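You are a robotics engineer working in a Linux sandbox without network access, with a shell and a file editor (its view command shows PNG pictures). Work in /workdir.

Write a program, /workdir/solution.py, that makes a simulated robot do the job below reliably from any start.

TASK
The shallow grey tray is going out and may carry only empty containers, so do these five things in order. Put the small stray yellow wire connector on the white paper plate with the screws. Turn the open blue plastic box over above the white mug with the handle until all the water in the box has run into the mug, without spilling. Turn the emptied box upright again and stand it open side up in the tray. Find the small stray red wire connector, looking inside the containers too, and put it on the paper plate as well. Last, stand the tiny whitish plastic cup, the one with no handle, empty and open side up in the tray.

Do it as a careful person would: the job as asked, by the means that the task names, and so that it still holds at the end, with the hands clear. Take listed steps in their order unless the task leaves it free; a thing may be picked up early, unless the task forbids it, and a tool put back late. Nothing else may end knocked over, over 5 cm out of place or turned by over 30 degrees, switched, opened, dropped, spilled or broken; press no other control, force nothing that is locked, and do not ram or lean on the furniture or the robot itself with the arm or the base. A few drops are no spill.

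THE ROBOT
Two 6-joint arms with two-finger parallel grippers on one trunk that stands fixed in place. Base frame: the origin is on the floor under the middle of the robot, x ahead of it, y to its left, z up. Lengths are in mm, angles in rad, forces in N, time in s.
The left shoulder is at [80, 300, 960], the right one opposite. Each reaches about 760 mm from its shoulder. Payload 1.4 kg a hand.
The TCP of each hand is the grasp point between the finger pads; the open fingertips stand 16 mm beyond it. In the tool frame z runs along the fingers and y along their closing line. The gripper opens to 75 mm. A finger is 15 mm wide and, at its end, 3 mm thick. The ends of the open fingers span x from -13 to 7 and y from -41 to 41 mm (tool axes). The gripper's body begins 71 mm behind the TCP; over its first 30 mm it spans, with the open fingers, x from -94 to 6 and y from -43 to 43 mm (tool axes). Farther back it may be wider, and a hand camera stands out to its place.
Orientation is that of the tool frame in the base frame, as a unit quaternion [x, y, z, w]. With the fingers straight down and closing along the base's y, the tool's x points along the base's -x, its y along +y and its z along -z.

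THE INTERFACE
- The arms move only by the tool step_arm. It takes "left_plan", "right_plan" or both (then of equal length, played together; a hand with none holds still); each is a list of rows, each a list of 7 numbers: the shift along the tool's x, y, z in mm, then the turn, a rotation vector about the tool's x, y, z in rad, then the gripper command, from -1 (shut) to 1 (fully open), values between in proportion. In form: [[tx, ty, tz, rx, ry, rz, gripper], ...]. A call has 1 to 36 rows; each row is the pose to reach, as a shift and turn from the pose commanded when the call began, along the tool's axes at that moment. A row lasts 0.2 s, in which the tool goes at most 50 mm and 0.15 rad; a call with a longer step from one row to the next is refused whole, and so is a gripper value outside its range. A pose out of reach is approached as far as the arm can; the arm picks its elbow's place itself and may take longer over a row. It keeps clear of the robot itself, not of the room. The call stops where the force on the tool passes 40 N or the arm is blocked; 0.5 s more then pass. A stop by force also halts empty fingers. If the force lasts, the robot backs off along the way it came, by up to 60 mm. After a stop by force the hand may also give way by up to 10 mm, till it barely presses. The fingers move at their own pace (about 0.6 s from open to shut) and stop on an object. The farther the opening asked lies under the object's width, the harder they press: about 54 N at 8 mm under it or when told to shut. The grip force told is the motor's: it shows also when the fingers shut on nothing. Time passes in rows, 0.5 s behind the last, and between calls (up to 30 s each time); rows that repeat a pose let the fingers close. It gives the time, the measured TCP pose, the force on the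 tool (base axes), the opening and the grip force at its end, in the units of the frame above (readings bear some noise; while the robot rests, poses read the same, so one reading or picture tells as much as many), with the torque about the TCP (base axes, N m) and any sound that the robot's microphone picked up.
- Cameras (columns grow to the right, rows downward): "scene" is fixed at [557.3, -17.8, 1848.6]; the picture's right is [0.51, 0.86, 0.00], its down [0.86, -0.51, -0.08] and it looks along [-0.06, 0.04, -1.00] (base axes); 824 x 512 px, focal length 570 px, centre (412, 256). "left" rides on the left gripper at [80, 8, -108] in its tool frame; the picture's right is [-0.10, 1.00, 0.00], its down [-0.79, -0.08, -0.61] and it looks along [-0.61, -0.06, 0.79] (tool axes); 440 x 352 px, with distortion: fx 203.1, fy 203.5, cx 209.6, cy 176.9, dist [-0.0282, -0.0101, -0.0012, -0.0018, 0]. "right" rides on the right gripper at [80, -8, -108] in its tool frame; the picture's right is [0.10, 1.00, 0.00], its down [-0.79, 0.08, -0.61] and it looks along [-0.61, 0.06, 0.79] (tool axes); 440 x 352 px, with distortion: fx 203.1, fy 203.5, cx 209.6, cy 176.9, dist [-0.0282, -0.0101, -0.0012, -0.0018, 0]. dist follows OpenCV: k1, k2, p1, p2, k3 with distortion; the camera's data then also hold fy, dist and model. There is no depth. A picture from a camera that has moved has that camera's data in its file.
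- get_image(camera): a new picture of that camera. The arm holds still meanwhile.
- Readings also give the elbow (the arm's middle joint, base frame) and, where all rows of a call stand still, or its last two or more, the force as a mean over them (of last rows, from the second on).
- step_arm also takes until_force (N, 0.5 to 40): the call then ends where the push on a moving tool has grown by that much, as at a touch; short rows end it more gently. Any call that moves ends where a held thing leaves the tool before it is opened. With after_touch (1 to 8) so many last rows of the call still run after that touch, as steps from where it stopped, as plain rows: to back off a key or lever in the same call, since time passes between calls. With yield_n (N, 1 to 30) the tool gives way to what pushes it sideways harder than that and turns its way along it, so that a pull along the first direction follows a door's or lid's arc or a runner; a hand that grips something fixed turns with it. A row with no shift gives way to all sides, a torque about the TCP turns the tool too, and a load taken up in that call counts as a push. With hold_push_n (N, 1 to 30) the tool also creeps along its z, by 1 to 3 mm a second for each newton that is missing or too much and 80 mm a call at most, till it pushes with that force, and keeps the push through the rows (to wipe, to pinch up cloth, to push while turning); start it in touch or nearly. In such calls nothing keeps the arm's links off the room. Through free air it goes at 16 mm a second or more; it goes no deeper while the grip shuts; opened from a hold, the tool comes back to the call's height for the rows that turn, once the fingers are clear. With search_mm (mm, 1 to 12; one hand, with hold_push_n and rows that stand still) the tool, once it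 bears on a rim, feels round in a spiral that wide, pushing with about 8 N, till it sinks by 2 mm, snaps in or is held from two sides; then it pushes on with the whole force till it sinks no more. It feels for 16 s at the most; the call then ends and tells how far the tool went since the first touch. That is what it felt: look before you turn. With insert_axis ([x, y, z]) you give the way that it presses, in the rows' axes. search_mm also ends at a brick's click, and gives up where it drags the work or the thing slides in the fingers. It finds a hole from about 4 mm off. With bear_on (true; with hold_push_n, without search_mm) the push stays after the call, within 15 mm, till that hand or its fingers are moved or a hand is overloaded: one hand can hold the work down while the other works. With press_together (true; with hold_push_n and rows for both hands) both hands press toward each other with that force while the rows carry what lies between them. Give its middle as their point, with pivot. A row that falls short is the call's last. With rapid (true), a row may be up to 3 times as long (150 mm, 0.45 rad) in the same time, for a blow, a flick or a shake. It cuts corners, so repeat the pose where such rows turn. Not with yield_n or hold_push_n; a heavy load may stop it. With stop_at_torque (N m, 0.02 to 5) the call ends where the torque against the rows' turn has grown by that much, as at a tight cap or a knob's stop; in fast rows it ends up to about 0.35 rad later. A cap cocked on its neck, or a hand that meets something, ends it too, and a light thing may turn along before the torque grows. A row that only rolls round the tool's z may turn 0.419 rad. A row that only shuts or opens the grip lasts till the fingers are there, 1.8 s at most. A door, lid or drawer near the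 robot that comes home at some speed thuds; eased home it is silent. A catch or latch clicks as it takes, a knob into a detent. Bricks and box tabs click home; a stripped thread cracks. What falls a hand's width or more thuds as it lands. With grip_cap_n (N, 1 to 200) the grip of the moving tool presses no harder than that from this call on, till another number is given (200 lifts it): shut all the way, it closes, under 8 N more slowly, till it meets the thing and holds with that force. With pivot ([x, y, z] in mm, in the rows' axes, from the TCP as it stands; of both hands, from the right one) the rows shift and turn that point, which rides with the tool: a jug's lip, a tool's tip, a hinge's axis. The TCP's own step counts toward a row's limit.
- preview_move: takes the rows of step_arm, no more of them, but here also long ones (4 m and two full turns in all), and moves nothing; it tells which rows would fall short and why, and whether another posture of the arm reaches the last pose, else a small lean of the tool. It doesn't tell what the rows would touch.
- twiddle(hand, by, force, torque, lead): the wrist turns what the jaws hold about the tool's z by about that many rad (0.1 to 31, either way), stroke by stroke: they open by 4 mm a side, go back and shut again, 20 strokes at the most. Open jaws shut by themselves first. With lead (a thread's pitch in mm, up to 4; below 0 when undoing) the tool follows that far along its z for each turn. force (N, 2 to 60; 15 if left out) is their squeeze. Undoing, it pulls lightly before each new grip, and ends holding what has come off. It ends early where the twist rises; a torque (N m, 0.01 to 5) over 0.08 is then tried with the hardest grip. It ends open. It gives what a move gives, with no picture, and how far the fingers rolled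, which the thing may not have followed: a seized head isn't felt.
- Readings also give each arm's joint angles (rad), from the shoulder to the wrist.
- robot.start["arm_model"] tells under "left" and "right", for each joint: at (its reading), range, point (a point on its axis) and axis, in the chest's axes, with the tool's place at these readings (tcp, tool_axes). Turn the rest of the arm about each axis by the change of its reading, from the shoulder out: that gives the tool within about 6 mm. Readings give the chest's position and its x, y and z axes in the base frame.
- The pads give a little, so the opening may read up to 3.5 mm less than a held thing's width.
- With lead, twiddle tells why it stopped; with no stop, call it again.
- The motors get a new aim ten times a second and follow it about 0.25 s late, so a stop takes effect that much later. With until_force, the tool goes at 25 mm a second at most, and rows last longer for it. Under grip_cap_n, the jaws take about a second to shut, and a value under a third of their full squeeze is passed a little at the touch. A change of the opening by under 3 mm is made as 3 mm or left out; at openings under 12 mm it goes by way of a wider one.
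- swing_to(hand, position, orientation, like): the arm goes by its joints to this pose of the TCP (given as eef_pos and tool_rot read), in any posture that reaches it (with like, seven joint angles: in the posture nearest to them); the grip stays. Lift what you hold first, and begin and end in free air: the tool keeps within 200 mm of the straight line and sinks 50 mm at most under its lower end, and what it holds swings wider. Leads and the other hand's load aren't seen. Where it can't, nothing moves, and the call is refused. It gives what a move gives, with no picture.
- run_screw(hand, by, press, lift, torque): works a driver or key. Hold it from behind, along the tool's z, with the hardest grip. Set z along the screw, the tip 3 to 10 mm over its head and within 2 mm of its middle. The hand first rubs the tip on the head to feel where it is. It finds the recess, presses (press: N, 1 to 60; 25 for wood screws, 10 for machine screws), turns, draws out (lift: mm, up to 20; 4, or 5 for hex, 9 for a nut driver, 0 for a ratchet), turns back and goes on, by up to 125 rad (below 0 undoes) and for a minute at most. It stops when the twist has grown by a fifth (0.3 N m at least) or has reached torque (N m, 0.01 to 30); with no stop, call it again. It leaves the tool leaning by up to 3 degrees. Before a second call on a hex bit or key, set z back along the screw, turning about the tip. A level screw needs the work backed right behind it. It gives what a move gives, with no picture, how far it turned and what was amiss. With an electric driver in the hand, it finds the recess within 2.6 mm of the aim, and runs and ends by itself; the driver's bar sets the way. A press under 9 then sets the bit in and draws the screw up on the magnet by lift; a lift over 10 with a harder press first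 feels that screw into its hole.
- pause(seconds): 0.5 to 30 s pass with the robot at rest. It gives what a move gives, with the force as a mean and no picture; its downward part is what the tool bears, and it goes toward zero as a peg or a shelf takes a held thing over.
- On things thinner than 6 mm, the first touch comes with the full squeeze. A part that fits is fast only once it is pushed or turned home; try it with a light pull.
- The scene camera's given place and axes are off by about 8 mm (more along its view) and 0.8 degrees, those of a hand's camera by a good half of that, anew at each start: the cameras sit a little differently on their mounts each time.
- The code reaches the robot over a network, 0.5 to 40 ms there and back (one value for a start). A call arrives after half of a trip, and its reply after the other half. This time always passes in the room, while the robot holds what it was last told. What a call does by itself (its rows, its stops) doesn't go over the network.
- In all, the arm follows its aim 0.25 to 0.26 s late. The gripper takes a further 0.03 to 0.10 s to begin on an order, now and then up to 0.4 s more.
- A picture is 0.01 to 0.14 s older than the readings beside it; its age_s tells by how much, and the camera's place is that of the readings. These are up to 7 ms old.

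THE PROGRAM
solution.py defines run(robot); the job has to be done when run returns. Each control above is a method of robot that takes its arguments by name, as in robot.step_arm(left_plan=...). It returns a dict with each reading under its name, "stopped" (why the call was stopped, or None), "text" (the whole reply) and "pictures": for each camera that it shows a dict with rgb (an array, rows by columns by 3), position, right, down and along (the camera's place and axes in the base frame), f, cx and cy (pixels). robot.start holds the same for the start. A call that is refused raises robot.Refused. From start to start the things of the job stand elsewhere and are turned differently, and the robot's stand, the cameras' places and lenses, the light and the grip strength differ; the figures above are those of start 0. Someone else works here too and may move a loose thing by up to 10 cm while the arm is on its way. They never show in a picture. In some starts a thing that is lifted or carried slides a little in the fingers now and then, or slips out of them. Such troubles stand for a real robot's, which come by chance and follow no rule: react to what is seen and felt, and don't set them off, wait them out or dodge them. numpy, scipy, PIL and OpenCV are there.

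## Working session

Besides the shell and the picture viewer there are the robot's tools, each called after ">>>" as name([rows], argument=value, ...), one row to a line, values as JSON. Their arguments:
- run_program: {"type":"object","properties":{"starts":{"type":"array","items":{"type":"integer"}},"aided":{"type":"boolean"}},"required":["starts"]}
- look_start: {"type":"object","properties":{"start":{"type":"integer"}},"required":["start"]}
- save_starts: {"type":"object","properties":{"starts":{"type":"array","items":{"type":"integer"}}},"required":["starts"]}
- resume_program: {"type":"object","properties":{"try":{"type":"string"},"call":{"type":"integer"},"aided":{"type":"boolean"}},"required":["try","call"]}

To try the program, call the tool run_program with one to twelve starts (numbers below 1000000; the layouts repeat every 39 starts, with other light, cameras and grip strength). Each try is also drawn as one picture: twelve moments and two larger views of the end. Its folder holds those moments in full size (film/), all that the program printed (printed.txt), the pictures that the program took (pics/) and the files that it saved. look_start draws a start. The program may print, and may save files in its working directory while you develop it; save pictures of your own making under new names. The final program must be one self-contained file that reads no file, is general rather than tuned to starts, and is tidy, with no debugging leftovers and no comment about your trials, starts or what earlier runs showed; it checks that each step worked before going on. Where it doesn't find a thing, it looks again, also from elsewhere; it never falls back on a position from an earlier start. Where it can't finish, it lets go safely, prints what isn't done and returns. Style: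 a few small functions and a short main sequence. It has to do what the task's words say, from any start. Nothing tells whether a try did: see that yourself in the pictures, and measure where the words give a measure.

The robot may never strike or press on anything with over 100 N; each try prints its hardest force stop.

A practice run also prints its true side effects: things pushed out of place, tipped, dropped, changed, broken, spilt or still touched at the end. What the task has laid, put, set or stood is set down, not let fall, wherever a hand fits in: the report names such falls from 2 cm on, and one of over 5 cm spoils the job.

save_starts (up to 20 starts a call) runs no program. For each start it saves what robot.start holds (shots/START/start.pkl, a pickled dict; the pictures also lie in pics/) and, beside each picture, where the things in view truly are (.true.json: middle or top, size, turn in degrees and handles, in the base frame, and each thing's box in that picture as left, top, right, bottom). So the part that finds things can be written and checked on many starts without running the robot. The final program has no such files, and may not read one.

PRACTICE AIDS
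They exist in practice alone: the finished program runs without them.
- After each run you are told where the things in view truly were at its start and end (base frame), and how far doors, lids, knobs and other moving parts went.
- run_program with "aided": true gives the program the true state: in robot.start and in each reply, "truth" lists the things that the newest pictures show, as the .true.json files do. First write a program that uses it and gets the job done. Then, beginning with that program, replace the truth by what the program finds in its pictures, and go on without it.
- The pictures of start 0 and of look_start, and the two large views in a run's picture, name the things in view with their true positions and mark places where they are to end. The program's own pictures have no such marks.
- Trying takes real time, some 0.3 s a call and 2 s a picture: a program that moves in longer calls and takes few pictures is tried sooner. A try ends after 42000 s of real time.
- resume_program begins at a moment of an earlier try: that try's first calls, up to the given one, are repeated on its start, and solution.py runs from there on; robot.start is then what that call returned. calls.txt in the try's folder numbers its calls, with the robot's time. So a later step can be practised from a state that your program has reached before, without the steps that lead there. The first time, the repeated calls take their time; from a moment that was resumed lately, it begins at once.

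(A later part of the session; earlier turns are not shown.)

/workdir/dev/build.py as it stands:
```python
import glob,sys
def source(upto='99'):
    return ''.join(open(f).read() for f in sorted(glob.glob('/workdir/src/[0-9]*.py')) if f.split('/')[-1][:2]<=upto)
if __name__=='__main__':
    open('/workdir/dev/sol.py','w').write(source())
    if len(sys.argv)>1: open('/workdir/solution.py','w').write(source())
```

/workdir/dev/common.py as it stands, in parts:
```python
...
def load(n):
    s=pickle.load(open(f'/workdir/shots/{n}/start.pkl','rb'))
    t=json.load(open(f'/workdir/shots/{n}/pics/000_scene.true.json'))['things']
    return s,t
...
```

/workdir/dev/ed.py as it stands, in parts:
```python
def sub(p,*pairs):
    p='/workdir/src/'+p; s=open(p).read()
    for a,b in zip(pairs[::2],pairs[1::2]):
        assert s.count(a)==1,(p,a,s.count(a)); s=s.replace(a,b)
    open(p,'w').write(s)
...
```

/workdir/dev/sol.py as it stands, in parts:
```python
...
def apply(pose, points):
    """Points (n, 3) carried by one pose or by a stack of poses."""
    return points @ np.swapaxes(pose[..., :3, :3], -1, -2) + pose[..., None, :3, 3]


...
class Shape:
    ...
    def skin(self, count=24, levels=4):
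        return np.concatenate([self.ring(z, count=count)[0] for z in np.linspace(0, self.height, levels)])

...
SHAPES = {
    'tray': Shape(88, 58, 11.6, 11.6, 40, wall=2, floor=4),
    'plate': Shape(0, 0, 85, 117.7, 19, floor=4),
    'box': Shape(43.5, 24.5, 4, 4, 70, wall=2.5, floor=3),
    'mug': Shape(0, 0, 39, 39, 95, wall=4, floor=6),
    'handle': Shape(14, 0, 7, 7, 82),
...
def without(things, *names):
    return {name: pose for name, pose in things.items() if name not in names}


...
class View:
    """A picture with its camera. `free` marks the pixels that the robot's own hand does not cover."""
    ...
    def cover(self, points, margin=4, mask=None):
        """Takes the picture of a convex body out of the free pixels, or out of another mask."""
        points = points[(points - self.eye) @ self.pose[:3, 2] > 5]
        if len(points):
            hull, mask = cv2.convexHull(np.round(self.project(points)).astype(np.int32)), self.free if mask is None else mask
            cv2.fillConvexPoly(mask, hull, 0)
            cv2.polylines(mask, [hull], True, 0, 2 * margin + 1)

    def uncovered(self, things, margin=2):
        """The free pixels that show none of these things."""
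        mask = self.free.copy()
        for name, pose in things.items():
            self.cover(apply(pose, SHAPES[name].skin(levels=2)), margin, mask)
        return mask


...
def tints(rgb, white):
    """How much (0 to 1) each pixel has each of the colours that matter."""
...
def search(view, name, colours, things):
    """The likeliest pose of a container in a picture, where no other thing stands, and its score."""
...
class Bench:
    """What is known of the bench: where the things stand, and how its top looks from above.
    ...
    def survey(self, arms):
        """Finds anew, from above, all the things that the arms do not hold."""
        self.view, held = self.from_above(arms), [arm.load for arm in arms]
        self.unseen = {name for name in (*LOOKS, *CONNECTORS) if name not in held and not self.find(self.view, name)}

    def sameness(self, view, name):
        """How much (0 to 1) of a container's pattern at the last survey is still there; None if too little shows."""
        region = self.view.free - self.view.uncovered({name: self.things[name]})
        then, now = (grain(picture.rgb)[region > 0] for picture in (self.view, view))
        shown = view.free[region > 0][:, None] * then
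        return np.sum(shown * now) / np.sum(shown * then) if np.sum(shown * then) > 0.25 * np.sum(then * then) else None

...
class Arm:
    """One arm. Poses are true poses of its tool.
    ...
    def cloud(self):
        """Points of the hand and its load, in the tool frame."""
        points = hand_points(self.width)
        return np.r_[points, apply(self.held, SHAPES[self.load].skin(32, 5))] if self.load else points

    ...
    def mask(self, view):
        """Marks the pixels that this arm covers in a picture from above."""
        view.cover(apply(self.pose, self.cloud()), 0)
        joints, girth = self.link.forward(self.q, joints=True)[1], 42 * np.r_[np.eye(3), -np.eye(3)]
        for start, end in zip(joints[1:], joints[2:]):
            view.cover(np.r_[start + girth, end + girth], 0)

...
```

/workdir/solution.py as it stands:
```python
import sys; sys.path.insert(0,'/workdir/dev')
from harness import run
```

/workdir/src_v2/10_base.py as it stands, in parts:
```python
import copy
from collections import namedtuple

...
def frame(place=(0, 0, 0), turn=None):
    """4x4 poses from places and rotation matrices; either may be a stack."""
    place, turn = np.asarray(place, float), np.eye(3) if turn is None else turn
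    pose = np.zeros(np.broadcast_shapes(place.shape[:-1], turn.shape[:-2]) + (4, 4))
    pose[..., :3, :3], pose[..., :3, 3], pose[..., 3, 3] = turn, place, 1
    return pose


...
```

View /workdir/out/a.png

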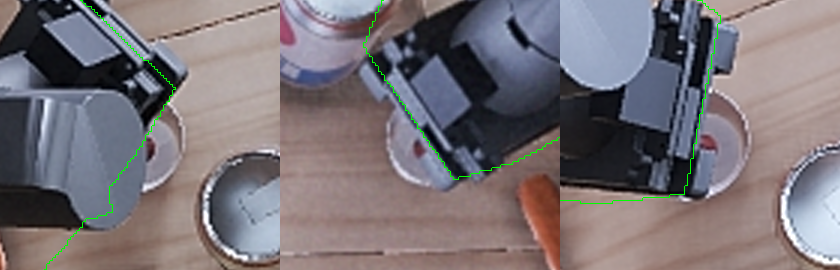

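```bash
cd /workdir/dev; python3 - <<'EOF'
from ed import sub
sub('40_arm.py',"view.cover(apply(self.pose, self.cloud()), 0)","view.cover(apply(self.pose, self.cloud()), 5)",
 "view.cover(np.r_[start + girth, end + girth], 0)","view.cover(np.r_[start + girth, end + girth], 3)")
EOF
cat ed.py; python3 build.py; cat > wr.py <<'EOF'
import pickle,sys,cv2,numpy as np,glob
import sol as S
for run in sorted(glob.glob('/workdir/runs/011_*')):
    L=pickle.load(open(f'{run}/log.pkl','rb')); start=L[0][2]
    class Rb: pass
    Rb.start=start
    pic=None; b=S.Bench.__new__(S.Bench); out=[]; lastpick=None; prev=None
    for k,a,r in L:
        if k=='get_image' and a['camera']=='scene': pic=r['pictures']['scene']
        if k=='mark' and a=='survey':
            b.view=S.View(pic); b.view.pose=r['cam']; prev=r['things']
            cov=[]
            for side in ('left','right'):
                arm=S.Arm(Rb,side); arm.q=S.PARKED; arm.mask(b.view)
            for n,p in r['things'].items():
                reg=1-S.View.uncovered(S.View(pic) if 0 else type('V',(S.View,),{})(dict(pic,position=r['cam'][:3,3])),{n:p})
                f=(reg*(1-b.view.free)).sum()/reg.sum()
                if f>0.01: out.append('cov %s %.2f'%(n,f))
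        if k=='mark' and a=='watch':
            v=S.View(pic); v.pose=r['cam']; b.things=r['things']
            arm=S.Arm(Rb,r['side']); arm.q=r['q']; arm.width=r['width']; arm.load=r['load']; arm.held=r['held']; arm.drift.pose=lambda q,T=r['tool']:T
            if r['load']: b.view.cover(S.apply(prev[r['load']],S.SHAPES[r['load']].skin()),2)
            arm.mask(v)
            for n in set(S.LOOKS)&set(b.things):
                s=b.sameness(v,n)
                if s is not None and s<0.8: out.append('%s %.2f'%(n,s))
    print(run[-9:],out)
EOF
python3 wr.py
```

```text
def sub(p,*pairs):
    p='/workdir/src/'+p; s=open(p).read()
    for a,b in zip(pairs[::2],pairs[1::2]):
        assert s.count(a)==1,(p,a,s.count(a)); s=s.replace(a,b)
    open(p,'w').write(s)
def cut(p,a,b,new):
    p='/workdir/src/'+p; s=open(p).read(); i=s.index(a); j=s.index(b,i) if b else len(s); open(p,'w').write(s[:i]+new+s[j:])
_start102 ['can 0.54']
_start108 ['mug 0.77', 'cup 0.80']
_start111 []
_start112 ['can 0.68', 'can 0.79']
_start113 ['mug 0.67', 'mug 0.79', 'plate 0.72']
1_start83 ['tray 0.68']
1_start84 ['box 0.52']
1_start92 []
1_start93 ['box 0.80']
1_start95 ['can 0.73']
1_start97 ['box 0.69']
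1_start99 ['can 0.77', 'can 0.80', 'can 0.66']
```

```bash
cd /workdir/dev; python3 - <<'EOF'
from ed import sub
sub('10_base.py',"import copy\n",'''"""Readies the grey tray: both stray connectors go on the paper plate, the box's water into the mug, and the
empty box and cup upright into the tray.

The program surveys the bench from above, does the first step that the survey does not show as done, and surveys
again. Close to the work, the hands' cameras tell where hand and things truly are. Lengths are in mm, angles in rad,
and poses are 4x4 matrices in the base frame.
"""
import copy
''')
EOF
python3 build.py x; cd ..; python3 -m pyflakes solution.py 2>/dev/null; python3 -c "import solution; print('ok')"; wc solution.py; awk 'length>130' solution.py | wc -l; grep -n -i -E "truth|open\(|pickle|start [0-9]|trial|debug" solution.py; cp -r src src_v3
```

```text
ok
 1364  8863 69040 solution.py
1
330:    trials = RNG.normal(size=(int(150 * scales[0] ** 2), 6))
332:        trials = np.concatenate([best, trials])
333:        scores = sum(cue.score(trials * spread, scale) for cue in cues) - 0.25 * np.sum(trials ** 2, 1)
334:        best = trials[np.argsort(-scores)[:int(4 + 10 * scale)]]
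336:        trials = best[RNG.integers(len(best), size=200)] + RNG.normal(size=(200, 6)) @ steps.T
861:            trials = self.drift.pose(q[..., None, :] + 1e-4 * np.eye(7, 6))
862:            miss = gap(trials @ frame(point), poses[..., None, :, :] @ frame(point)) * [1, 1, 1, 50, 50, 50]
```

>>> run_program(starts=[195,196,393,394,791,796,3918,3920,39022,39023,390033,390038])

```text
start 195: the program ran to its end; ended at 219 s after 114 calls; force stops 0; side effects: none; picture: runs/012_start195/film.png
truly, at the start (base frame, mm): wire connector middle [460.0, 7.0, 764.0], turned 135.0 degrees; paper plate middle [645.0, -157.0, 757.0], turned 135.0 degrees; single outlet box middle [535.0, 207.0, 782.0], turned -79.0 degrees; mug middle [587.0, 77.0, 795.0], turned 140.0 degrees; fixings tray middle [460.0, 7.0, 767.0], turned 135.0 degrees; wire connector middle [334.0, -196.0, 764.0], turned 135.0 degrees; small cup middle [334.0, -196.0, 763.0], turned 135.0 degrees; drink can middle [428.0, -199.0, 808.0], turned 150.0 degrees; cleated plank top middle [487.0, -254.0, 719.0], turned 135.0 degrees; wooden stake middle [535.0, -396.0, 755.0], turned 141.0 degrees; wooden stake middle [440.0, -478.0, 755.0], turned 138.0 degrees; work glove middle [191.0, -235.0, 754.0]; wood screw middle [594.0, -180.0, 756.0], turned 135.0 degrees; wood screw middle [614.0, -152.0, 756.0], turned 125.0 degrees; wood screw middle [639.0, -199.0, 756.0], turned 150.0 degrees; wood screw middle [659.0, -171.0, 756.0], turned 140.0 degrees
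truly, at the end (base frame, mm): wire connector middle [595.0, -160.0, 765.0], turned -164.0 degrees; paper plate middle [645.0, -157.0, 757.0], turned 135.0 degrees; single outlet box middle [421.0, 34.0, 786.0], turned -50.0 degrees; mug middle [587.0, 77.0, 795.0], turned 140.0 degrees; fixings tray middle [460.0, 7.0, 767.0], turned 135.0 degrees; wire connector middle [635.0, -220.0, 765.0], turned 92.0 degrees; small cup middle [492.0, -29.0, 767.0], turned -179.0 degrees; wooden stake middle [440.0, -478.0, 755.0], turned 138.0 degrees
The job is done.

start 196: the program ran to its end; ended at 288 s after 151 calls; force stops 0; side effects: none; picture: runs/012_start196/film.png
truly, at the start (base frame, mm): wire connector middle [460.0, 7.0, 764.0], turned 135.0 degrees; paper plate middle [645.0, -157.0, 757.0], turned 135.0 degrees; single outlet box middle [564.0, 185.0, 782.0], turned 157.0 degrees; mug middle [608.0, 85.0, 795.0], turned -133.0 degrees; fixings tray middle [460.0, 7.0, 767.0], turned 135.0 degrees; wire connector middle [334.0, -196.0, 764.0], turned 135.0 degrees; small cup middle [334.0, -196.0, 763.0], turned 135.0 degrees; drink can middle [428.0, -199.0, 808.0], turned 150.0 degrees; cleated plank top middle [487.0, -254.0, 719.0], turned 135.0 degrees; wooden stake middle [535.0, -396.0, 755.0], turned 141.0 degrees; wooden stake middle [440.0, -478.0, 755.0], turned 138.0 degrees; work glove middle [191.0, -235.0, 754.0]; wood screw middle [594.0, -180.0, 756.0], turned 135.0 degrees; wood screw middle [639.0, -199.0, 756.0], turned 150.0 degrees; wood screw middle [614.0, -152.0, 756.0], turned 125.0 degrees; wood screw middle [659.0, -171.0, 756.0], turned 140.0 degrees
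truly, at the end (base frame, mm): wire connector middle [612.0, -114.0, 765.0], turned -147.0 degrees; paper plate middle [645.0, -157.0, 757.0], turned 135.0 degrees; single outlet box middle [422.0, 37.0, 786.0], turned 133.0 degrees; mug middle [608.0, 85.0, 795.0], turned -133.0 degrees; fixings tray middle [460.0, 7.0, 767.0], turned 135.0 degrees; wire connector middle [588.0, -147.0, 765.0], turned -105.0 degrees; small cup middle [477.0, -36.0, 767.0], turned -76.0 degrees; wooden stake middle [440.0, -478.0, 755.0], turned 138.0 degrees; cleated plank top middle [487.0, -254.0, 719.0], turned 135.0 degrees
The job is done.

start 393: the program ran to its end; ended at 233 s after 117 calls; force stops 0; side effects: none; picture: runs/012_start393/film.png
truly, at the start (base frame, mm): wire connector middle [424.0, 42.0, 764.0], turned 135.0 degrees; paper plate middle [610.0, -122.0, 757.0], turned 135.0 degrees; single outlet box middle [456.0, 192.0, 782.0], turned 23.0 degrees; mug middle [569.0, 118.0, 795.0], turned -166.0 degrees; fixings tray middle [424.0, 42.0, 767.0], turned 135.0 degrees; wire connector middle [299.0, -161.0, 764.0], turned 135.0 degrees; small cup middle [299.0, -161.0, 763.0], turned 135.0 degrees; wooden stake middle [499.0, -360.0, 755.0], turned 141.0 degrees; drink can middle [393.0, -164.0, 808.0], turned 150.0 degrees; cleated plank top middle [451.0, -218.0, 719.0], turned 135.0 degrees; wooden stake middle [405.0, -443.0, 755.0], turned 138.0 degrees; wood screw middle [559.0, -144.0, 756.0], turned 135.0 degrees; wood screw middle [603.0, -163.0, 756.0], turned 150.0 degrees; wood screw middle [579.0, -117.0, 756.0], turned 125.0 degrees; work glove middle [155.0, -199.0, 754.0]; wood screw middle [624.0,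 -136.0, 756.0], turned 140.0 degrees
truly, at the end (base frame, mm): wire connector middle [606.0, -78.0, 765.0], turned 44.0 degrees; paper plate middle [610.0, -122.0, 757.0], turned 135.0 degrees; single outlet box middle [386.0, 79.0, 786.0], turned 134.0 degrees; mug middle [569.0, 118.0, 795.0], turned -166.0 degrees; fixings tray middle [424.0, 42.0, 767.0], turned 135.0 degrees; wire connector middle [562.0, -120.0, 765.0], turned 104.0 degrees; small cup middle [448.0, -6.0, 767.0], turned 136.0 degrees; wooden stake middle [405.0, -443.0, 755.0], turned 138.0 degrees; cleated plank top middle [451.0, -218.0, 719.0], turned 135.0 degrees; wooden stake middle [499.0, -360.0, 755.0], turned 141.0 degrees
The job is done.

start 394: the program ran to its end; ended at 223 s after 115 calls; force stops 0; side effects: none; picture: runs/012_start394/film.png
truly, at the start (base frame, mm): wire connector middle [389.0, 7.0, 764.0], turned 135.0 degrees; paper plate middle [574.0, -157.0, 757.0], turned 135.0 degrees; single outlet box middle [404.0, 197.0, 782.0], turned -84.0 degrees; mug middle [534.0, 111.0, 795.0], turned 13.0 degrees; fixings tray middle [389.0, 7.0, 767.0], turned 135.0 degrees; wire connector middle [264.0, -196.0, 764.0], turned 135.0 degrees; small cup middle [264.0, -196.0, 763.0], turned 135.0 degrees; drink can middle [357.0, -199.0, 808.0], turned 150.0 degrees; wooden stake middle [464.0, -396.0, 755.0], turned 141.0 degrees; cleated plank top middle [416.0, -254.0, 719.0], turned 135.0 degrees; wooden stake middle [370.0, -478.0, 755.0], turned 138.0 degrees; wood screw middle [523.0, -180.0, 756.0], turned 135.0 degrees; wood screw middle [568.0, -199.0, 756.0], turned 150.0 degrees; wood screw middle [544.0, -152.0,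 756.0], turned 125.0 degrees; wood screw middle [588.0, -171.0, 756.0], turned 140.0 degrees; layout sheet middle [624.0, 360.0, 748.0], its own corners [[796.0, 400.0, 748.0], [628.0, 536.0, 745.0], [453.0, 320.0, 747.0], [620.0, 184.0, 744.0]], 100% lying open
truly, at the end (base frame, mm): wire connector middle [578.0, -114.0, 765.0], turned 105.0 degrees; paper plate middle [574.0, -157.0, 757.0], turned 135.0 degrees; single outlet box middle [351.0, 42.0, 786.0], turned -48.0 degrees; mug middle [534.0, 111.0, 795.0], turned 13.0 degrees; fixings tray middle [389.0, 7.0, 767.0], turned 135.0 degrees; wire connector middle [626.0, -177.0, 765.0], turned 60.0 degrees; small cup middle [424.0, -14.0, 767.0], turned -173.0 degrees; wooden stake middle [370.0, -478.0, 755.0], turned 138.0 degrees; cleated plank top middle [416.0, -254.0, 719.0], turned 135.0 degrees; wooden stake middle [464.0, -396.0, 755.0], turned 141.0 degrees
The job is done.

start 791: the program ran to its end; ended at 217 s after 114 calls; force stops 0; side effects: none; picture: runs/012_start791/film.png
truly, at the start (base frame, mm): wire connector middle [495.0, 42.0, 764.0], turned 135.0 degrees; paper plate middle [680.0, -122.0, 757.0], turned 135.0 degrees; single outlet box middle [540.0, 238.0, 782.0], turned -105.0 degrees; mug middle [642.0, 113.0, 795.0], turned 51.0 degrees; fixings tray middle [495.0, 42.0, 767.0], turned 135.0 degrees; wire connector middle [370.0, -161.0, 764.0], turned 135.0 degrees; small cup middle [370.0, -161.0, 763.0], turned 135.0 degrees; cleated plank top middle [522.0, -218.0, 719.0], turned 135.0 degrees; drink can middle [463.0, -164.0, 808.0], turned 150.0 degrees; wooden stake middle [476.0, -443.0, 755.0], turned 138.0 degrees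; wooden stake middle [570.0, -360.0, 755.0], turned 141.0 degrees; work glove middle [226.0, -199.0, 754.0]; wood screw middle [629.0, -144.0, 756.0], turned 135.0 degrees; wood screw middle [674.0, -163.0, 756.0], turned 150.0 degrees; wood screw middle [650.0, -117.0, 756.0], turned 125.0 degrees; wood screw middle [694.0, -136.0, 756.0], turned 140.0 degrees
truly, at the end (base frame, mm): wire connector middle [620.0, -115.0, 765.0], turned 166.0 degrees; paper plate middle [680.0, -122.0, 757.0], turned 135.0 degrees; single outlet box middle [460.0, 75.0, 786.0], turned -43.0 degrees; mug middle [642.0, 113.0, 795.0], turned 51.0 degrees; fixings tray middle [495.0, 42.0, 767.0], turned 135.0 degrees; wire connector middle [630.0, -163.0, 765.0], turned 150.0 degrees; small cup middle [517.0, -7.0, 767.0], turned -162.0 degrees; work glove middle [58.0, -428.0, 754.0]; wooden stake middle [476.0, -443.0, 755.0], turned 138.0 degrees
The job is done.

start 796: the program ran to its end; ended at 223 s after 114 calls; force stops 0; side effects: none; picture: runs/012_start796/film.png
truly, at the start (base frame, mm): wire connector middle [389.0, 7.0, 764.0], turned 135.0 degrees; paper plate middle [574.0, -157.0, 757.0], turned 135.0 degrees; single outlet box middle [507.0, 240.0, 783.0], turned 161.0 degrees; mug middle [558.0, 110.0, 795.0], turned -147.0 degrees; fixings tray middle [389.0, 7.0, 767.0], turned 135.0 degrees; wire connector middle [264.0, -196.0, 764.0], turned 135.0 degrees; small cup middle [264.0, -196.0, 763.0], turned 135.0 degrees; drink can middle [357.0, -199.0, 808.0], turned 150.0 degrees; wooden stake middle [464.0, -396.0, 755.0], turned 141.0 degrees; cleated plank top middle [416.0, -254.0, 719.0], turned 135.0 degrees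; wooden stake middle [370.0, -478.0, 755.0], turned 138.0 degrees; wood screw middle [523.0, -180.0, 756.0], turned 135.0 degrees; wood screw middle [568.0, -199.0, 756.0], turned 150.0 degrees; wood screw middle [544.0, -152.0, 756.0], turned 125.0 degrees; wood screw middle [588.0, -171.0, 756.0], turned 140.0 degrees; layout sheet middle [624.0, 360.0, 748.0], its own corners [[796.0, 400.0, 748.0], [628.0, 536.0, 745.0], [453.0, 320.0, 748.0], [620.0, 184.0, 744.0]], 100% lying open
truly, at the end (base frame, mm): wire connector middle [583.0, -109.0, 765.0], turned 136.0 degrees; paper plate middle [574.0, -157.0, 757.0], turned 135.0 degrees; single outlet box middle [347.0, 40.0, 786.0], turned 135.0 degrees; mug middle [558.0, 110.0, 795.0], turned -147.0 degrees; fixings tray middle [389.0, 7.0, 767.0], turned 135.0 degrees; wire connector middle [551.0, -105.0, 765.0], turned 75.0 degrees; small cup middle [414.0, -27.0, 767.0], turned 178.0 degrees; wooden stake middle [370.0, -478.0, 755.0], turned 138.0 degrees; cleated plank top middle [416.0, -254.0, 719.0], turned 135.0 degrees; wooden stake middle [464.0, -396.0, 755.0], turned 141.0 degrees
The job is done.

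start 3918: the program ran to its end; ended at 237 s after 121 calls; force stops 0; side effects: none; picture: runs/012_start3918/film.png
truly, at the start (base frame, mm): wire connector middle [424.0, 42.0, 764.0], turned 135.0 degrees; paper plate middle [610.0, -122.0, 757.0], turned 135.0 degrees; single outlet box middle [514.0, 194.0, 782.0], turned 44.0 degrees; mug middle [600.0, 93.0, 795.0], turned -45.0 degrees; fixings tray middle [424.0, 42.0, 767.0], turned 135.0 degrees; wire connector middle [299.0, -161.0, 764.0], turned 135.0 degrees; small cup middle [299.0, -161.0, 763.0], turned 135.0 degrees; drink can middle [393.0, -164.0, 808.0], turned 150.0 degrees; wooden stake middle [499.0, -360.0, 755.0], turned 141.0 degrees; cleated plank top middle [451.0, -218.0, 719.0], turned 135.0 degrees; wooden stake middle [405.0, -443.0, 755.0], turned 138.0 degrees; wood screw middle [559.0, -144.0, 756.0], turned 135.0 degrees; wood screw middle [603.0, -163.0, 756.0], turned 150.0 degrees; wood screw middle [579.0, -117.0, 756.0], turned 125.0 degrees; work glove middle [155.0, -199.0, 754.0]; layout sheet middle [660.0, 395.0, 748.0], its own corners [[831.0, 436.0, 748.0], [664.0, 572.0, 745.0], [488.0, 355.0, 747.0], [656.0, 219.0, 744.0]], 100% lying open
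truly, at the end (base frame, mm): wire connector middle [595.0, -66.0, 765.0], turned 151.0 degrees; paper plate middle [610.0, -122.0, 757.0], turned 135.0 degrees; single outlet box middle [388.0, 74.0, 786.0], turned 135.0 degrees; mug middle [600.0, 93.0, 795.0], turned -45.0 degrees; fixings tray middle [424.0, 42.0, 767.0], turned 135.0 degrees; wire connector middle [552.0, -114.0, 765.0], turned 120.0 degrees; small cup middle [454.0, 0.0, 767.0], turned -72.0 degrees; wooden stake middle [405.0, -443.0, 755.0], turned 138.0 degrees
The job is done.

start 3920: the program ran to its end; ended at 220 s after 116 calls; force stops 0; side effects: none; picture: runs/012_start3920/film.png
truly, at the start (base frame, mm): wire connector middle [460.0, 78.0, 764.0], turned 135.0 degrees; paper plate middle [645.0, -86.0, 757.0], turned 135.0 degrees; single outlet box middle [561.0, 351.0, 783.0], turned 121.0 degrees; mug middle [613.0, 200.0, 795.0], turned 50.0 degrees; fixings tray middle [460.0, 78.0, 767.0], turned 135.0 degrees; wire connector middle [334.0, -126.0, 764.0], turned 135.0 degrees; small cup middle [334.0, -126.0, 763.0], turned 135.0 degrees; wooden stake middle [440.0, -408.0, 755.0], turned 138.0 degrees; cleated plank top middle [487.0, -183.0, 719.0], turned 135.0 degrees; wooden stake middle [535.0, -325.0, 755.0], turned 141.0 degrees; drink can middle [428.0, -128.0, 808.0], turned 150.0 degrees; work glove middle [191.0, -164.0, 754.0]; wood screw middle [594.0, -109.0, 756.0], turned 135.0 degrees; wood screw middle [639.0, -128.0, 756.0], turned 150.0 degrees; wood screw middle [614.0, -81.0, 756.0], turned 125.0 degrees; layout sheet middle [695.0, 431.0, 748.0], its own corners [[867.0, 471.0, 748.0], [699.0, 607.0, 745.0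], [523.0, 390.0, 747.0], [691.0, 254.0, 744.0]], 100% lying open
truly, at the end (base frame, mm): wire connector middle [584.0, -79.0, 765.0], turned 135.0 degrees; paper plate middle [645.0, -86.0, 757.0], turned 135.0 degrees; single outlet box middle [427.0, 106.0, 786.0], turned 135.0 degrees; mug middle [613.0, 200.0, 795.0], turned 50.0 degrees; fixings tray middle [460.0, 78.0, 767.0], turned 135.0 degrees; wire connector middle [622.0, -150.0, 765.0], turned -163.0 degrees; small cup middle [482.0, 29.0, 767.0], turned -150.0 degrees; wooden stake middle [440.0, -408.0, 755.0], turned 138.0 degrees
The job is done.

start 39022: the program ran to its end; ended at 237 s after 120 calls; force stops 0; side effects: none; picture: runs/012_start39022/film.png
truly, at the start (base frame, mm): wire connector middle [424.0, 42.0, 764.0], turned 135.0 degrees; paper plate middle [610.0, -122.0, 757.0], turned 135.0 degrees; single outlet box middle [468.0, 218.0, 782.0], turned 82.0 degrees; mug middle [576.0, 130.0, 795.0], turned 73.0 degrees; fixings tray middle [424.0, 42.0, 767.0], turned 135.0 degrees; wire connector middle [299.0, -161.0, 764.0], turned 135.0 degrees; small cup middle [299.0, -161.0, 763.0], turned 135.0 degrees; drink can middle [393.0, -164.0, 808.0], turned 150.0 degrees; wooden stake middle [499.0, -360.0, 755.0], turned 141.0 degrees; cleated plank top middle [451.0, -218.0, 719.0], turned 135.0 degrees; wooden stake middle [405.0, -443.0, 755.0], turned 138.0 degrees; wood screw middle [559.0, -144.0, 756.0], turned 135.0 degrees; wood screw middle [603.0, -163.0, 756.0], turned 150.0 degrees; wood screw middle [579.0, -117.0, 756.0], turned 125.0 degrees; work glove middle [155.0, -199.0, 754.0]; wood screw middle [624.0, -136.0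, 756.0], turned 140.0 degrees
truly, at the end (base frame, mm): wire connector middle [577.0, -80.0, 765.0], turned -164.0 degrees; paper plate middle [610.0, -122.0, 757.0], turned 135.0 degrees; single outlet box middle [387.0, 77.0, 786.0], turned 135.0 degrees; mug middle [576.0, 130.0, 795.0], turned 73.0 degrees; fixings tray middle [424.0, 42.0, 767.0], turned 135.0 degrees; wire connector middle [562.0, -122.0, 765.0], turned 74.0 degrees; small cup middle [441.0, 5.0, 767.0], turned -75.0 degrees; wooden stake middle [405.0, -443.0, 755.0], turned 138.0 degrees
The job is done.

start 39023: the program ran to its end; ended at 229 s after 111 calls; force stops 0; side effects: none; picture: runs/012_start39023/film.png
truly, at the start (base frame, mm): wire connector middle [424.0, 42.0, 764.0], turned 135.0 degrees; paper plate middle [610.0, -122.0, 757.0], turned 135.0 degrees; single outlet box middle [534.0, 292.0, 783.0], turned 30.0 degrees; mug middle [601.0, 146.0, 795.0], turned -39.0 degrees; fixings tray middle [424.0, 42.0, 767.0], turned 135.0 degrees; wire connector middle [299.0, -161.0, 764.0], turned 135.0 degrees; small cup middle [299.0, -161.0, 763.0], turned 135.0 degrees; drink can middle [393.0, -164.0, 808.0], turned 150.0 degrees; wooden stake middle [499.0, -360.0, 755.0], turned 141.0 degrees; cleated plank top middle [451.0, -218.0, 719.0], turned 135.0 degrees; wooden stake middle [405.0, -443.0, 755.0], turned 138.0 degrees; wood screw middle [559.0, -144.0, 756.0], turned 135.0 degrees; wood screw middle [603.0, -163.0, 756.0], turned 150.0 degrees; wood screw middle [579.0, -117.0, 756.0], turned 125.0 degrees; work glove middle [155.0, -199.0, 754.0]; wood screw middle [624.0, -136.0, 756.0], turned 140.0 degrees
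truly, at the end (base frame, mm): wire connector middle [581.0, -73.0, 765.0], turned 179.0 degrees; paper plate middle [610.0, -121.0, 757.0], turned 135.0 degrees; single outlet box middle [387.0, 75.0, 786.0], turned 136.0 degrees; mug middle [601.0, 146.0, 795.0], turned -39.0 degrees; fixings tray middle [424.0, 42.0, 767.0], turned 135.0 degrees; wire connector middle [560.0, -123.0, 765.0], turned 88.0 degrees; small cup middle [451.0, 2.0, 767.0], turned -60.0 degrees; wooden stake middle [405.0, -443.0, 755.0], turned 138.0 degrees; cleated plank top middle [451.0, -218.0, 719.0], turned 135.0 degrees; work glove middle [-13.0, -428.0, 754.0]; wooden stake middle [499.0, -360.0, 755.0], turned 141.0 degrees
The job is done.

start 390033: the program ran to its end; ended at 358 s after 158 calls; force stops 0; side effects: seltzer can tipped; seltzer can was pushed out of place; picture: runs/012_start390033/film.png
truly, at the start (base frame, mm): wire connector middle [495.0, 42.0, 764.0], turned 135.0 degrees; paper plate middle [680.0, -122.0, 757.0], turned 135.0 degrees; single outlet box middle [574.0, 194.0, 782.0], turned -36.0 degrees; mug middle [670.0, 93.0, 795.0], turned -45.0 degrees; fixings tray middle [495.0, 42.0, 767.0], turned 135.0 degrees; wire connector middle [370.0, -161.0, 764.0], turned 135.0 degrees; small cup middle [370.0, -161.0, 763.0], turned 135.0 degrees; cleated plank top middle [522.0, -218.0, 719.0], turned 135.0 degrees; drink can middle [463.0, -164.0, 808.0], turned 150.0 degrees; wooden stake middle [476.0, -443.0, 755.0], turned 138.0 degrees; wooden stake middle [570.0, -360.0, 755.0], turned 141.0 degrees; work glove middle [226.0, -199.0, 754.0]; wood screw middle [629.0, -144.0, 756.0], turned 135.0 degrees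; wood screw middle [674.0, -163.0, 756.0], turned 150.0 degrees; wood screw middle [650.0, -117.0, 756.0], turned 125.0 degrees; wood screw middle [694.0, -136.0, 756.0], turned 140.0 degrees
truly, at the end (base frame, mm): wire connector middle [620.0, -111.0, 765.0], turned 104.0 degrees; paper plate middle [680.0, -122.0, 757.0], turned 135.0 degrees; single outlet box middle [455.0, 74.0, 786.0], turned -45.0 degrees; mug middle [670.0, 93.0, 795.0], turned -45.0 degrees; fixings tray middle [495.0, 42.0, 767.0], turned 135.0 degrees; wire connector middle [235.0, -83.0, 757.0], turned 60.0 degrees; small cup middle [238.0, -77.0, 763.0], turned 5.0 degrees; wooden stake middle [476.0, -443.0, 755.0], turned 138.0 degrees
Setback: the right arm did not arrive (it fell short).
Setback: the right arm did not arrive (it fell short).
Setback: the cup seems to have moved.
Setback: the can seems to have moved.
Setback: the red is not where it was.
Setback: the red is not where it was.
Setback: the red has moved.
Setback: the red has moved.
Setback: the red has moved.
Setback: the red is not where it was.
Setback: the red is not where it was.
Setback: the red is not where it was.
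Not done: the red to the plate; the cup to the tray.

start 390038: the program ran to its end; ended at 231 s after 119 calls; force stops 0; side effects: none; picture: runs/012_start390038/film.png
truly, at the start (base frame, mm): wire connector middle [460.0, 78.0, 764.0], turned 135.0 degrees; paper plate middle [645.0, -86.0, 757.0], turned 135.0 degrees; single outlet box middle [572.0, 331.0, 783.0], turned -113.0 degrees; mug middle [604.0, 156.0, 795.0], turned -54.0 degrees; fixings tray middle [460.0, 78.0, 767.0], turned 135.0 degrees; wire connector middle [334.0, -126.0, 764.0], turned 135.0 degrees; small cup middle [334.0, -126.0, 763.0], turned 135.0 degrees; wooden stake middle [440.0, -408.0, 755.0], turned 138.0 degrees; cleated plank top middle [487.0, -183.0, 719.0], turned 135.0 degrees; wooden stake middle [535.0, -325.0, 755.0], turned 141.0 degrees; drink can middle [428.0, -128.0, 808.0], turned 150.0 degrees; work glove middle [191.0, -164.0, 754.0]; wood screw middle [594.0, -109.0, 756.0], turned 135.0 degrees; wood screw middle [639.0, -128.0, 756.0], turned 150.0 degrees; wood screw middle [614.0, -81.0, 756.0], turned 125.0 degrees; layout sheet middle [695.0, 431.0, 748.0], its own corners [[867.0, 471.0, 748.0], [699.0, 607.0, 745.0], [523.0, 390.0, 747.0], [691.0, 254.0, 744.0]], 100% lying open
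truly, at the end (base frame, mm): wire connector middle [594.0, -87.0, 765.0], turned 120.0 degrees; paper plate middle [645.0, -86.0, 757.0], turned 135.0 degrees; single outlet box middle [422.0, 112.0, 786.0], turned -46.0 degrees; mug middle [604.0, 156.0, 795.0], turned -54.0 degrees; fixings tray middle [459.0, 78.0, 767.0], turned 135.0 degrees; wire connector middle [634.0, -147.0, 765.0], turned 91.0 degrees; small cup middle [466.0, 44.0, 767.0], turned 136.0 degrees; wooden stake middle [440.0, -408.0, 755.0], turned 138.0 degrees; work glove middle [23.0, -393.0, 754.0]
The job is done.
```

View /workdir/runs/012_start390033/film.png

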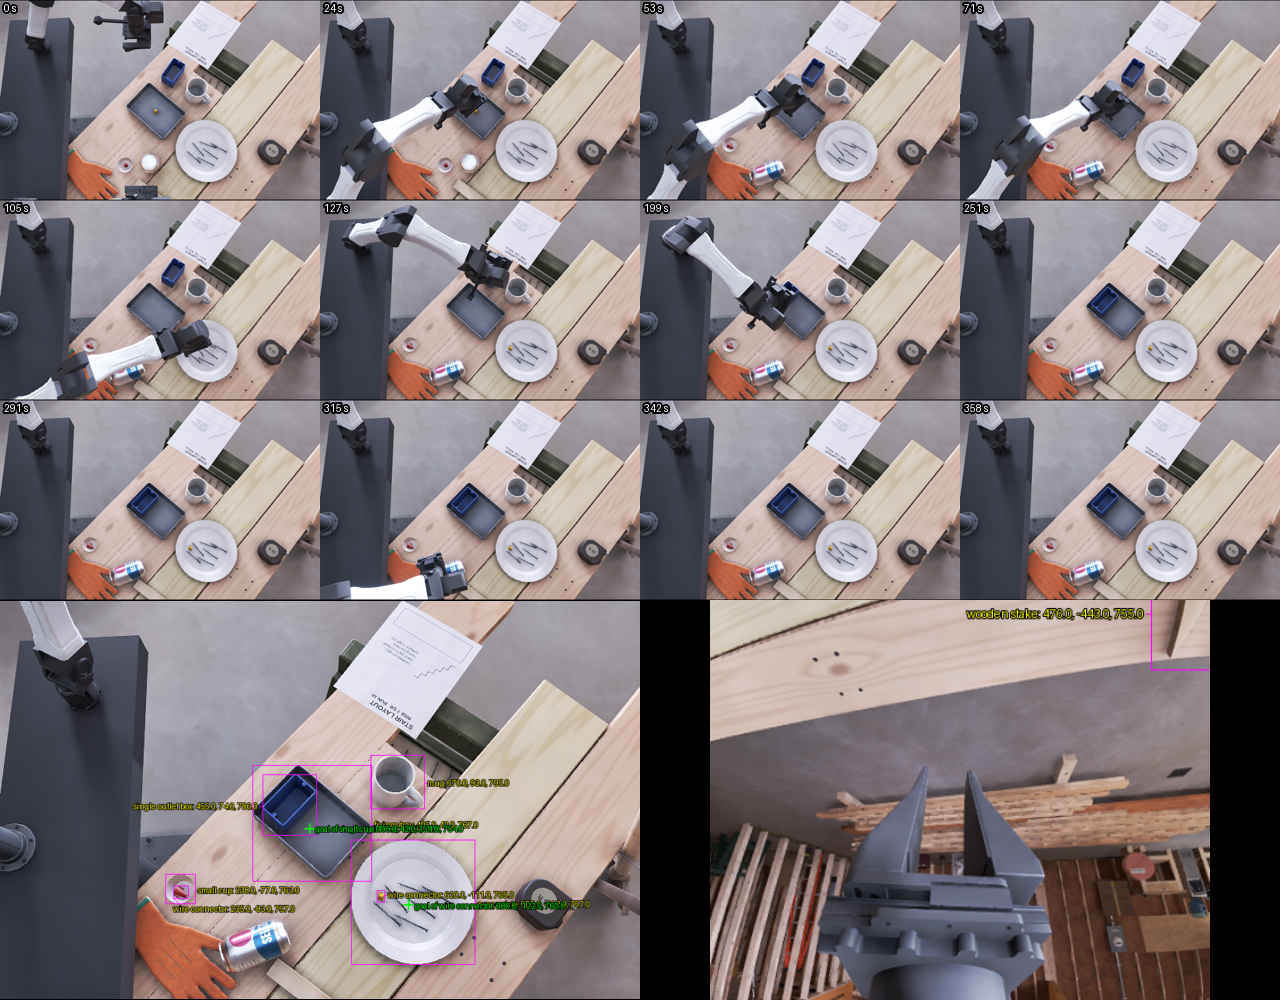

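```bash
cd /workdir/runs/012_start390033; ls; ls pics | head -100 | tr '\n' ' '; cut -c1-150 calls.txt | sed -n 60,125p
```

```text
calls.txt
film
film.png
pics
printed.txt
solution.py
000_left.json 000_left.png 000_right.json 000_right.png 000_scene.json 000_scene.png 001_left.json 001_left.png 003_left.json 003_left.png 006_left.json 006_left.png 007_right.json 007_right.png 009_right.json 009_right.png 012_right.json 012_right.png 013_scene.json 013_scene.png 014_scene.json 014_scene.png 017_scene.json 017_scene.png 018_right.json 018_right.png 024_right.json 024_right.png 030_right.json 030_right.png 033_scene.json 033_scene.png 034_right.json 034_right.png 041_scene.json 041_scene.png 045_scene.json 045_scene.png 049_scene.json 049_scene.png 050_right.json 050_right.png 053_right.json 053_right.png 060_scene.json 060_scene.png 063_scene.json 063_scene.png 064_right.json 064_right.png 067_right.json 067_right.png 072_right.json 072_right.png 075_scene.json 075_scene.png 076_right.json 076_right.png 078_right.json 078_right.png 085_scene.json 085_scene.png 088_scene.json 088_scene.png 089_left.json 089_left.png 094_left.json 094_left.png 102_left.json 102_left.png 106_scene.json 106_scene.png 107_left.json 107_left.png 109_left.json 109_left.png 112_left.json 112_left.png 114_left.json 114_left.png 117_left.json 117_left.png 119_left.json 119_left.png 125_left.json 125_left.png 128_scene.json 128_scene.png 129_left.json 129_left.png 132_left.json 132_left.png 138_scene.json 138_scene.png 140_scene.json 140_scene.png 141_right.json 141_right.png 143_scene.json 143_scene.png 60 104.8 s get_image
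61 105.0 s get_image
62 107.7 s step_arm
63 107.7 s get_image
64 109.6 s step_arm
65 111.0 s step_arm
66 113.3 s step_arm
67 118.8 s step_arm
68 118.9 s get_image
69 126.7 s step_arm
70 126.8 s get_image
71 126.9 s get_image
72 129.1 s step_arm
73 130.0 s step_arm
74 131.0 s step_arm
75 131.9 s step_arm
76 131.9 s get_image
77 134.5 s step_arm
78 135.4 s step_arm
79 136.3 s step_arm
80 137.3 s step_arm
81 138.6 s step_arm
82 141.0 s step_arm
83 141.0 s get_image
84 149.3 s step_arm
85 151.2 s step_arm
86 151.3 s get_image
87 151.4 s get_image
88 156.2 s step_arm
89 156.2 s get_image
90 160.7 s step_arm
91 160.7 s get_image
92 165.2 s step_arm
93 165.2 s get_image
94 169.7 s step_arm
95 169.7 s get_image
96 174.2 s step_arm
97 174.2 s get_image
98 178.7 s step_arm
99 183.2 s step_arm
100 189.9 s step_arm
101 190.0 s get_image
102 198.3 s step_arm
103 199.4 s step_arm
104 199.4 s get_image
105 199.6 s get_image
106 202.2 s step_arm
107 203.2 s step_arm
108 203.2 s get_image
109 205.5 s step_arm
110 206.9 s step_arm
111 209.2 s step_arm
112 214.6 s step_arm
113 214.6 s get_image
114 225.3 s step_arm
115 225.3 s get_image
116 225.5 s get_image
117 233.2 s step_arm
118 233.3 s get_image
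119 243.1 s step_arm
120 243.1 s get_image
121 243.3 s get_image
122 250.6 s step_arm
123 250.6 s get_image
124 259.5 s step_arm
125 259.6 s get_image
```

```bash
cd /workdir/runs/012_start390033; sed -n 10,45p calls.txt | tr '\n' ';'; python3 - <<'EOF'
import cv2,numpy as np
fs=['017_scene','033_scene','041_scene','045_scene']
a=[cv2.resize(cv2.imread(f'pics/{f}.png')[100:512,60:620],None,fx=0.8,fy=0.8) for f in fs]
top=np.vstack([np.hstack(a[:2]),np.hstack(a[2:])])
b=np.hstack([cv2.resize(cv2.imread(f'pics/{f}.png'),(224,179)) for f in ['018_right','024_right','030_right','034_right']])
cv2.imwrite('/workdir/out/a.png',np.vstack([top,b]))
EOF
cat pics/034_right.json
```

```text
10 11.0 s get_image;11 11.2 s get_image;12 14.1 s get_image;13 23.6 s step_arm;14 23.6 s get_image;15 23.8 s get_image;16 26.8 s step_arm;17 27.7 s step_arm;18 28.7 s step_arm;19 29.6 s step_arm;20 29.6 s get_image;21 32.2 s step_arm;22 33.1 s step_arm;23 35.1 s step_arm;24 37.4 s step_arm;25 37.4 s get_image;26 40.7 s step_arm;27 40.8 s get_image;28 41.0 s get_image;29 43.6 s step_arm;30 46.5 s step_arm;31 49.9 s step_arm;32 53.5 s step_arm;33 53.5 s get_image;34 56.5 s step_arm;35 59.5 s step_arm;36 59.5 s get_image;37 62.5 s step_arm;38 65.5 s step_arm;39 65.5 s get_image;40 65.7 s get_image;41 68.1 s step_arm;42 69.0 s step_arm;43 69.0 s get_image;44 70.8 s step_arm;45 72.2 s step_arm;{"position": [502.4, -156.6, 886.7], "right": [-0.3764, 0.9231, -0.079], "down": [0.294, 0.1998, 0.9347], "along": [0.8786, 0.3286, -0.3466], "f": 203.1, "cx": 209.6, "cy": 176.9, "fy": 203.5, "dist": [-0.0282, -0.0101, -0.0012, -0.0018, 0], "model": "radial", "age_s": 0.091}
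```

View /workdir/out/a.png

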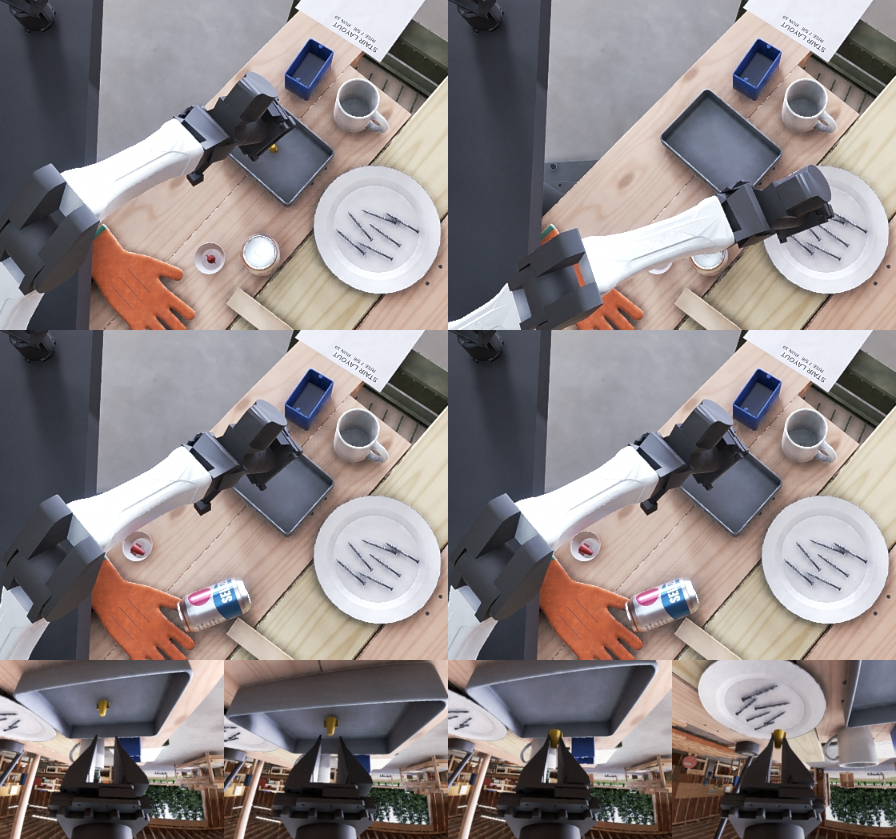

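```bash
cd /workdir/dev; cat > rp.py <<'EOF'
import json,cv2,numpy as np,sys
import sol as S
def pic(path):
    d=json.load(open(path+'.json')); d['rgb']=cv2.imread(path+'.png')[...,::-1].copy(); return d
class Rob:
    def __init__(s,p): s.p=p
    def get_image(s,camera): return {'pictures':{'scene':s.p}}
def bench(path): 
    return S.Bench(Rob(pic(path)))
if __name__=='__main__':
    b=bench(sys.argv[1]); print({n:p[:2,3].round().tolist() for n,p in b.things.items()}, b.white)
    v=S.View(pic(sys.argv[1])); v.pose=b.ground.pose
    print(S.search(v,'can',S.tints(v.rgb,b.white),S.without(b.things,'can'))[0])
    for p in sys.argv[2:]:
        b.robot.p=pic(p); b.survey([]); print({n:p[:2,3].round().tolist() for n,p in b.things.items()},b.unseen)
EOF
python3 rp.py ../runs/012_start390033/pics/013_scene ../runs/012_start390033/pics/014_scene; python3 - <<'EOF'
import cv2
im=cv2.imread('/workdir/runs/012_start390033/pics/013_scene.png')
import numpy as np
cv2.imwrite('/workdir/out/a.png',np.hstack([cv2.resize(im[360:480,290:440],None,fx=4,fy=4,interpolation=cv2.INTER_CUBIC)]))
EOF
```

```text
{'plate': [687.0, -115.0], 'tray': [499.0, 48.0], 'box': [578.0, 202.0], 'mug': [663.0, 115.0], 'handle': [703.0, 76.0], 'cup': [466.0, -153.0], 'can': [388.0, -166.0]} [225.5 227.  234.5]
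0.26036367
{'plate': [687.0, -115.0], 'tray': [499.0, 48.0], 'box': [578.0, 202.0], 'mug': [662.0, 113.0], 'handle': [704.0, 76.0], 'cup': [466.0, -153.0], 'can': [388.0, -166.0], 'yellow': [500.0, 48.0]} {'red'}
```

View /workdir/out/a.png

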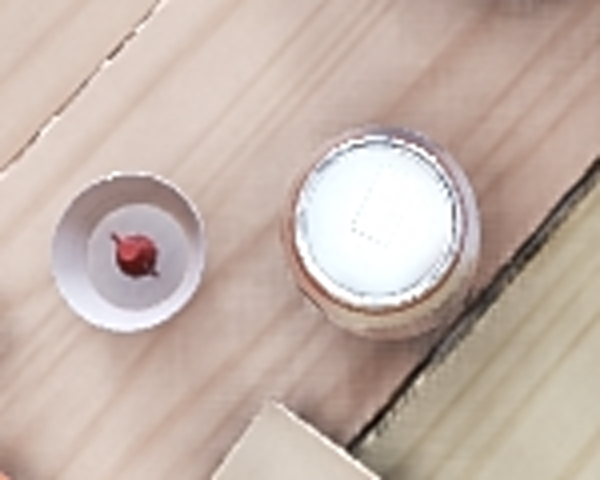

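>>> save_starts(starts=[1000,1001,1002,1003,1004,1005,1006,1007,1008,1009,1010,1011,1012,1013,1014,1015,1016,1017,1018,1019])

```text
shots/1000: start.pkl, pics/000_scene.true.json, pics/000_right.true.json, pics/000_left.true.json
shots/1001: start.pkl, pics/000_scene.true.json, pics/000_right.true.json, pics/000_left.true.json
shots/1002: start.pkl, pics/000_scene.true.json, pics/000_right.true.json, pics/000_left.true.json
shots/1003: start.pkl, pics/000_scene.true.json, pics/000_right.true.json, pics/000_left.true.json
shots/1004: start.pkl, pics/000_scene.true.json, pics/000_right.true.json, pics/000_left.true.json
shots/1005: start.pkl, pics/000_scene.true.json, pics/000_right.true.json, pics/000_left.true.json
shots/1006: start.pkl, pics/000_scene.true.json, pics/000_right.true.json, pics/000_left.true.json
shots/1007: start.pkl, pics/000_scene.true.json, pics/000_right.true.json, pics/000_left.true.json
shots/1008: start.pkl, pics/000_scene.true.json, pics/000_right.true.json, pics/000_left.true.json
shots/1009: start.pkl, pics/000_scene.true.json, pics/000_right.true.json, pics/000_left.true.json
shots/1010: start.pkl, pics/000_scene.true.json, pics/000_right.true.json, pics/000_left.true.json
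shots/1011: start.pkl, pics/000_scene.true.json, pics/000_right.true.json, pics/000_left.true.json
shots/1012: start.pkl, pics/000_scene.true.json, pics/000_right.true.json, pics/000_left.true.json
shots/1013: start.pkl, pics/000_scene.true.json, pics/000_right.true.json, pics/000_left.true.json
shots/1014: start.pkl, pics/000_scene.true.json, pics/000_right.true.json, pics/000_left.true.json
shots/1015: start.pkl, pics/000_scene.true.json, pics/000_right.true.json, pics/000_left.true.json
shots/1016: start.pkl, pics/000_scene.true.json, pics/000_right.true.json, pics/000_left.true.json
shots/1017: start.pkl, pics/000_scene.true.json, pics/000_right.true.json, pics/000_left.true.json
shots/1018: start.pkl, pics/000_scene.true.json, pics/000_right.true.json, pics/000_left.true.json
shots/1019: start.pkl, pics/000_scene.true.json, pics/000_right.true.json, pics/000_left.true.json
```

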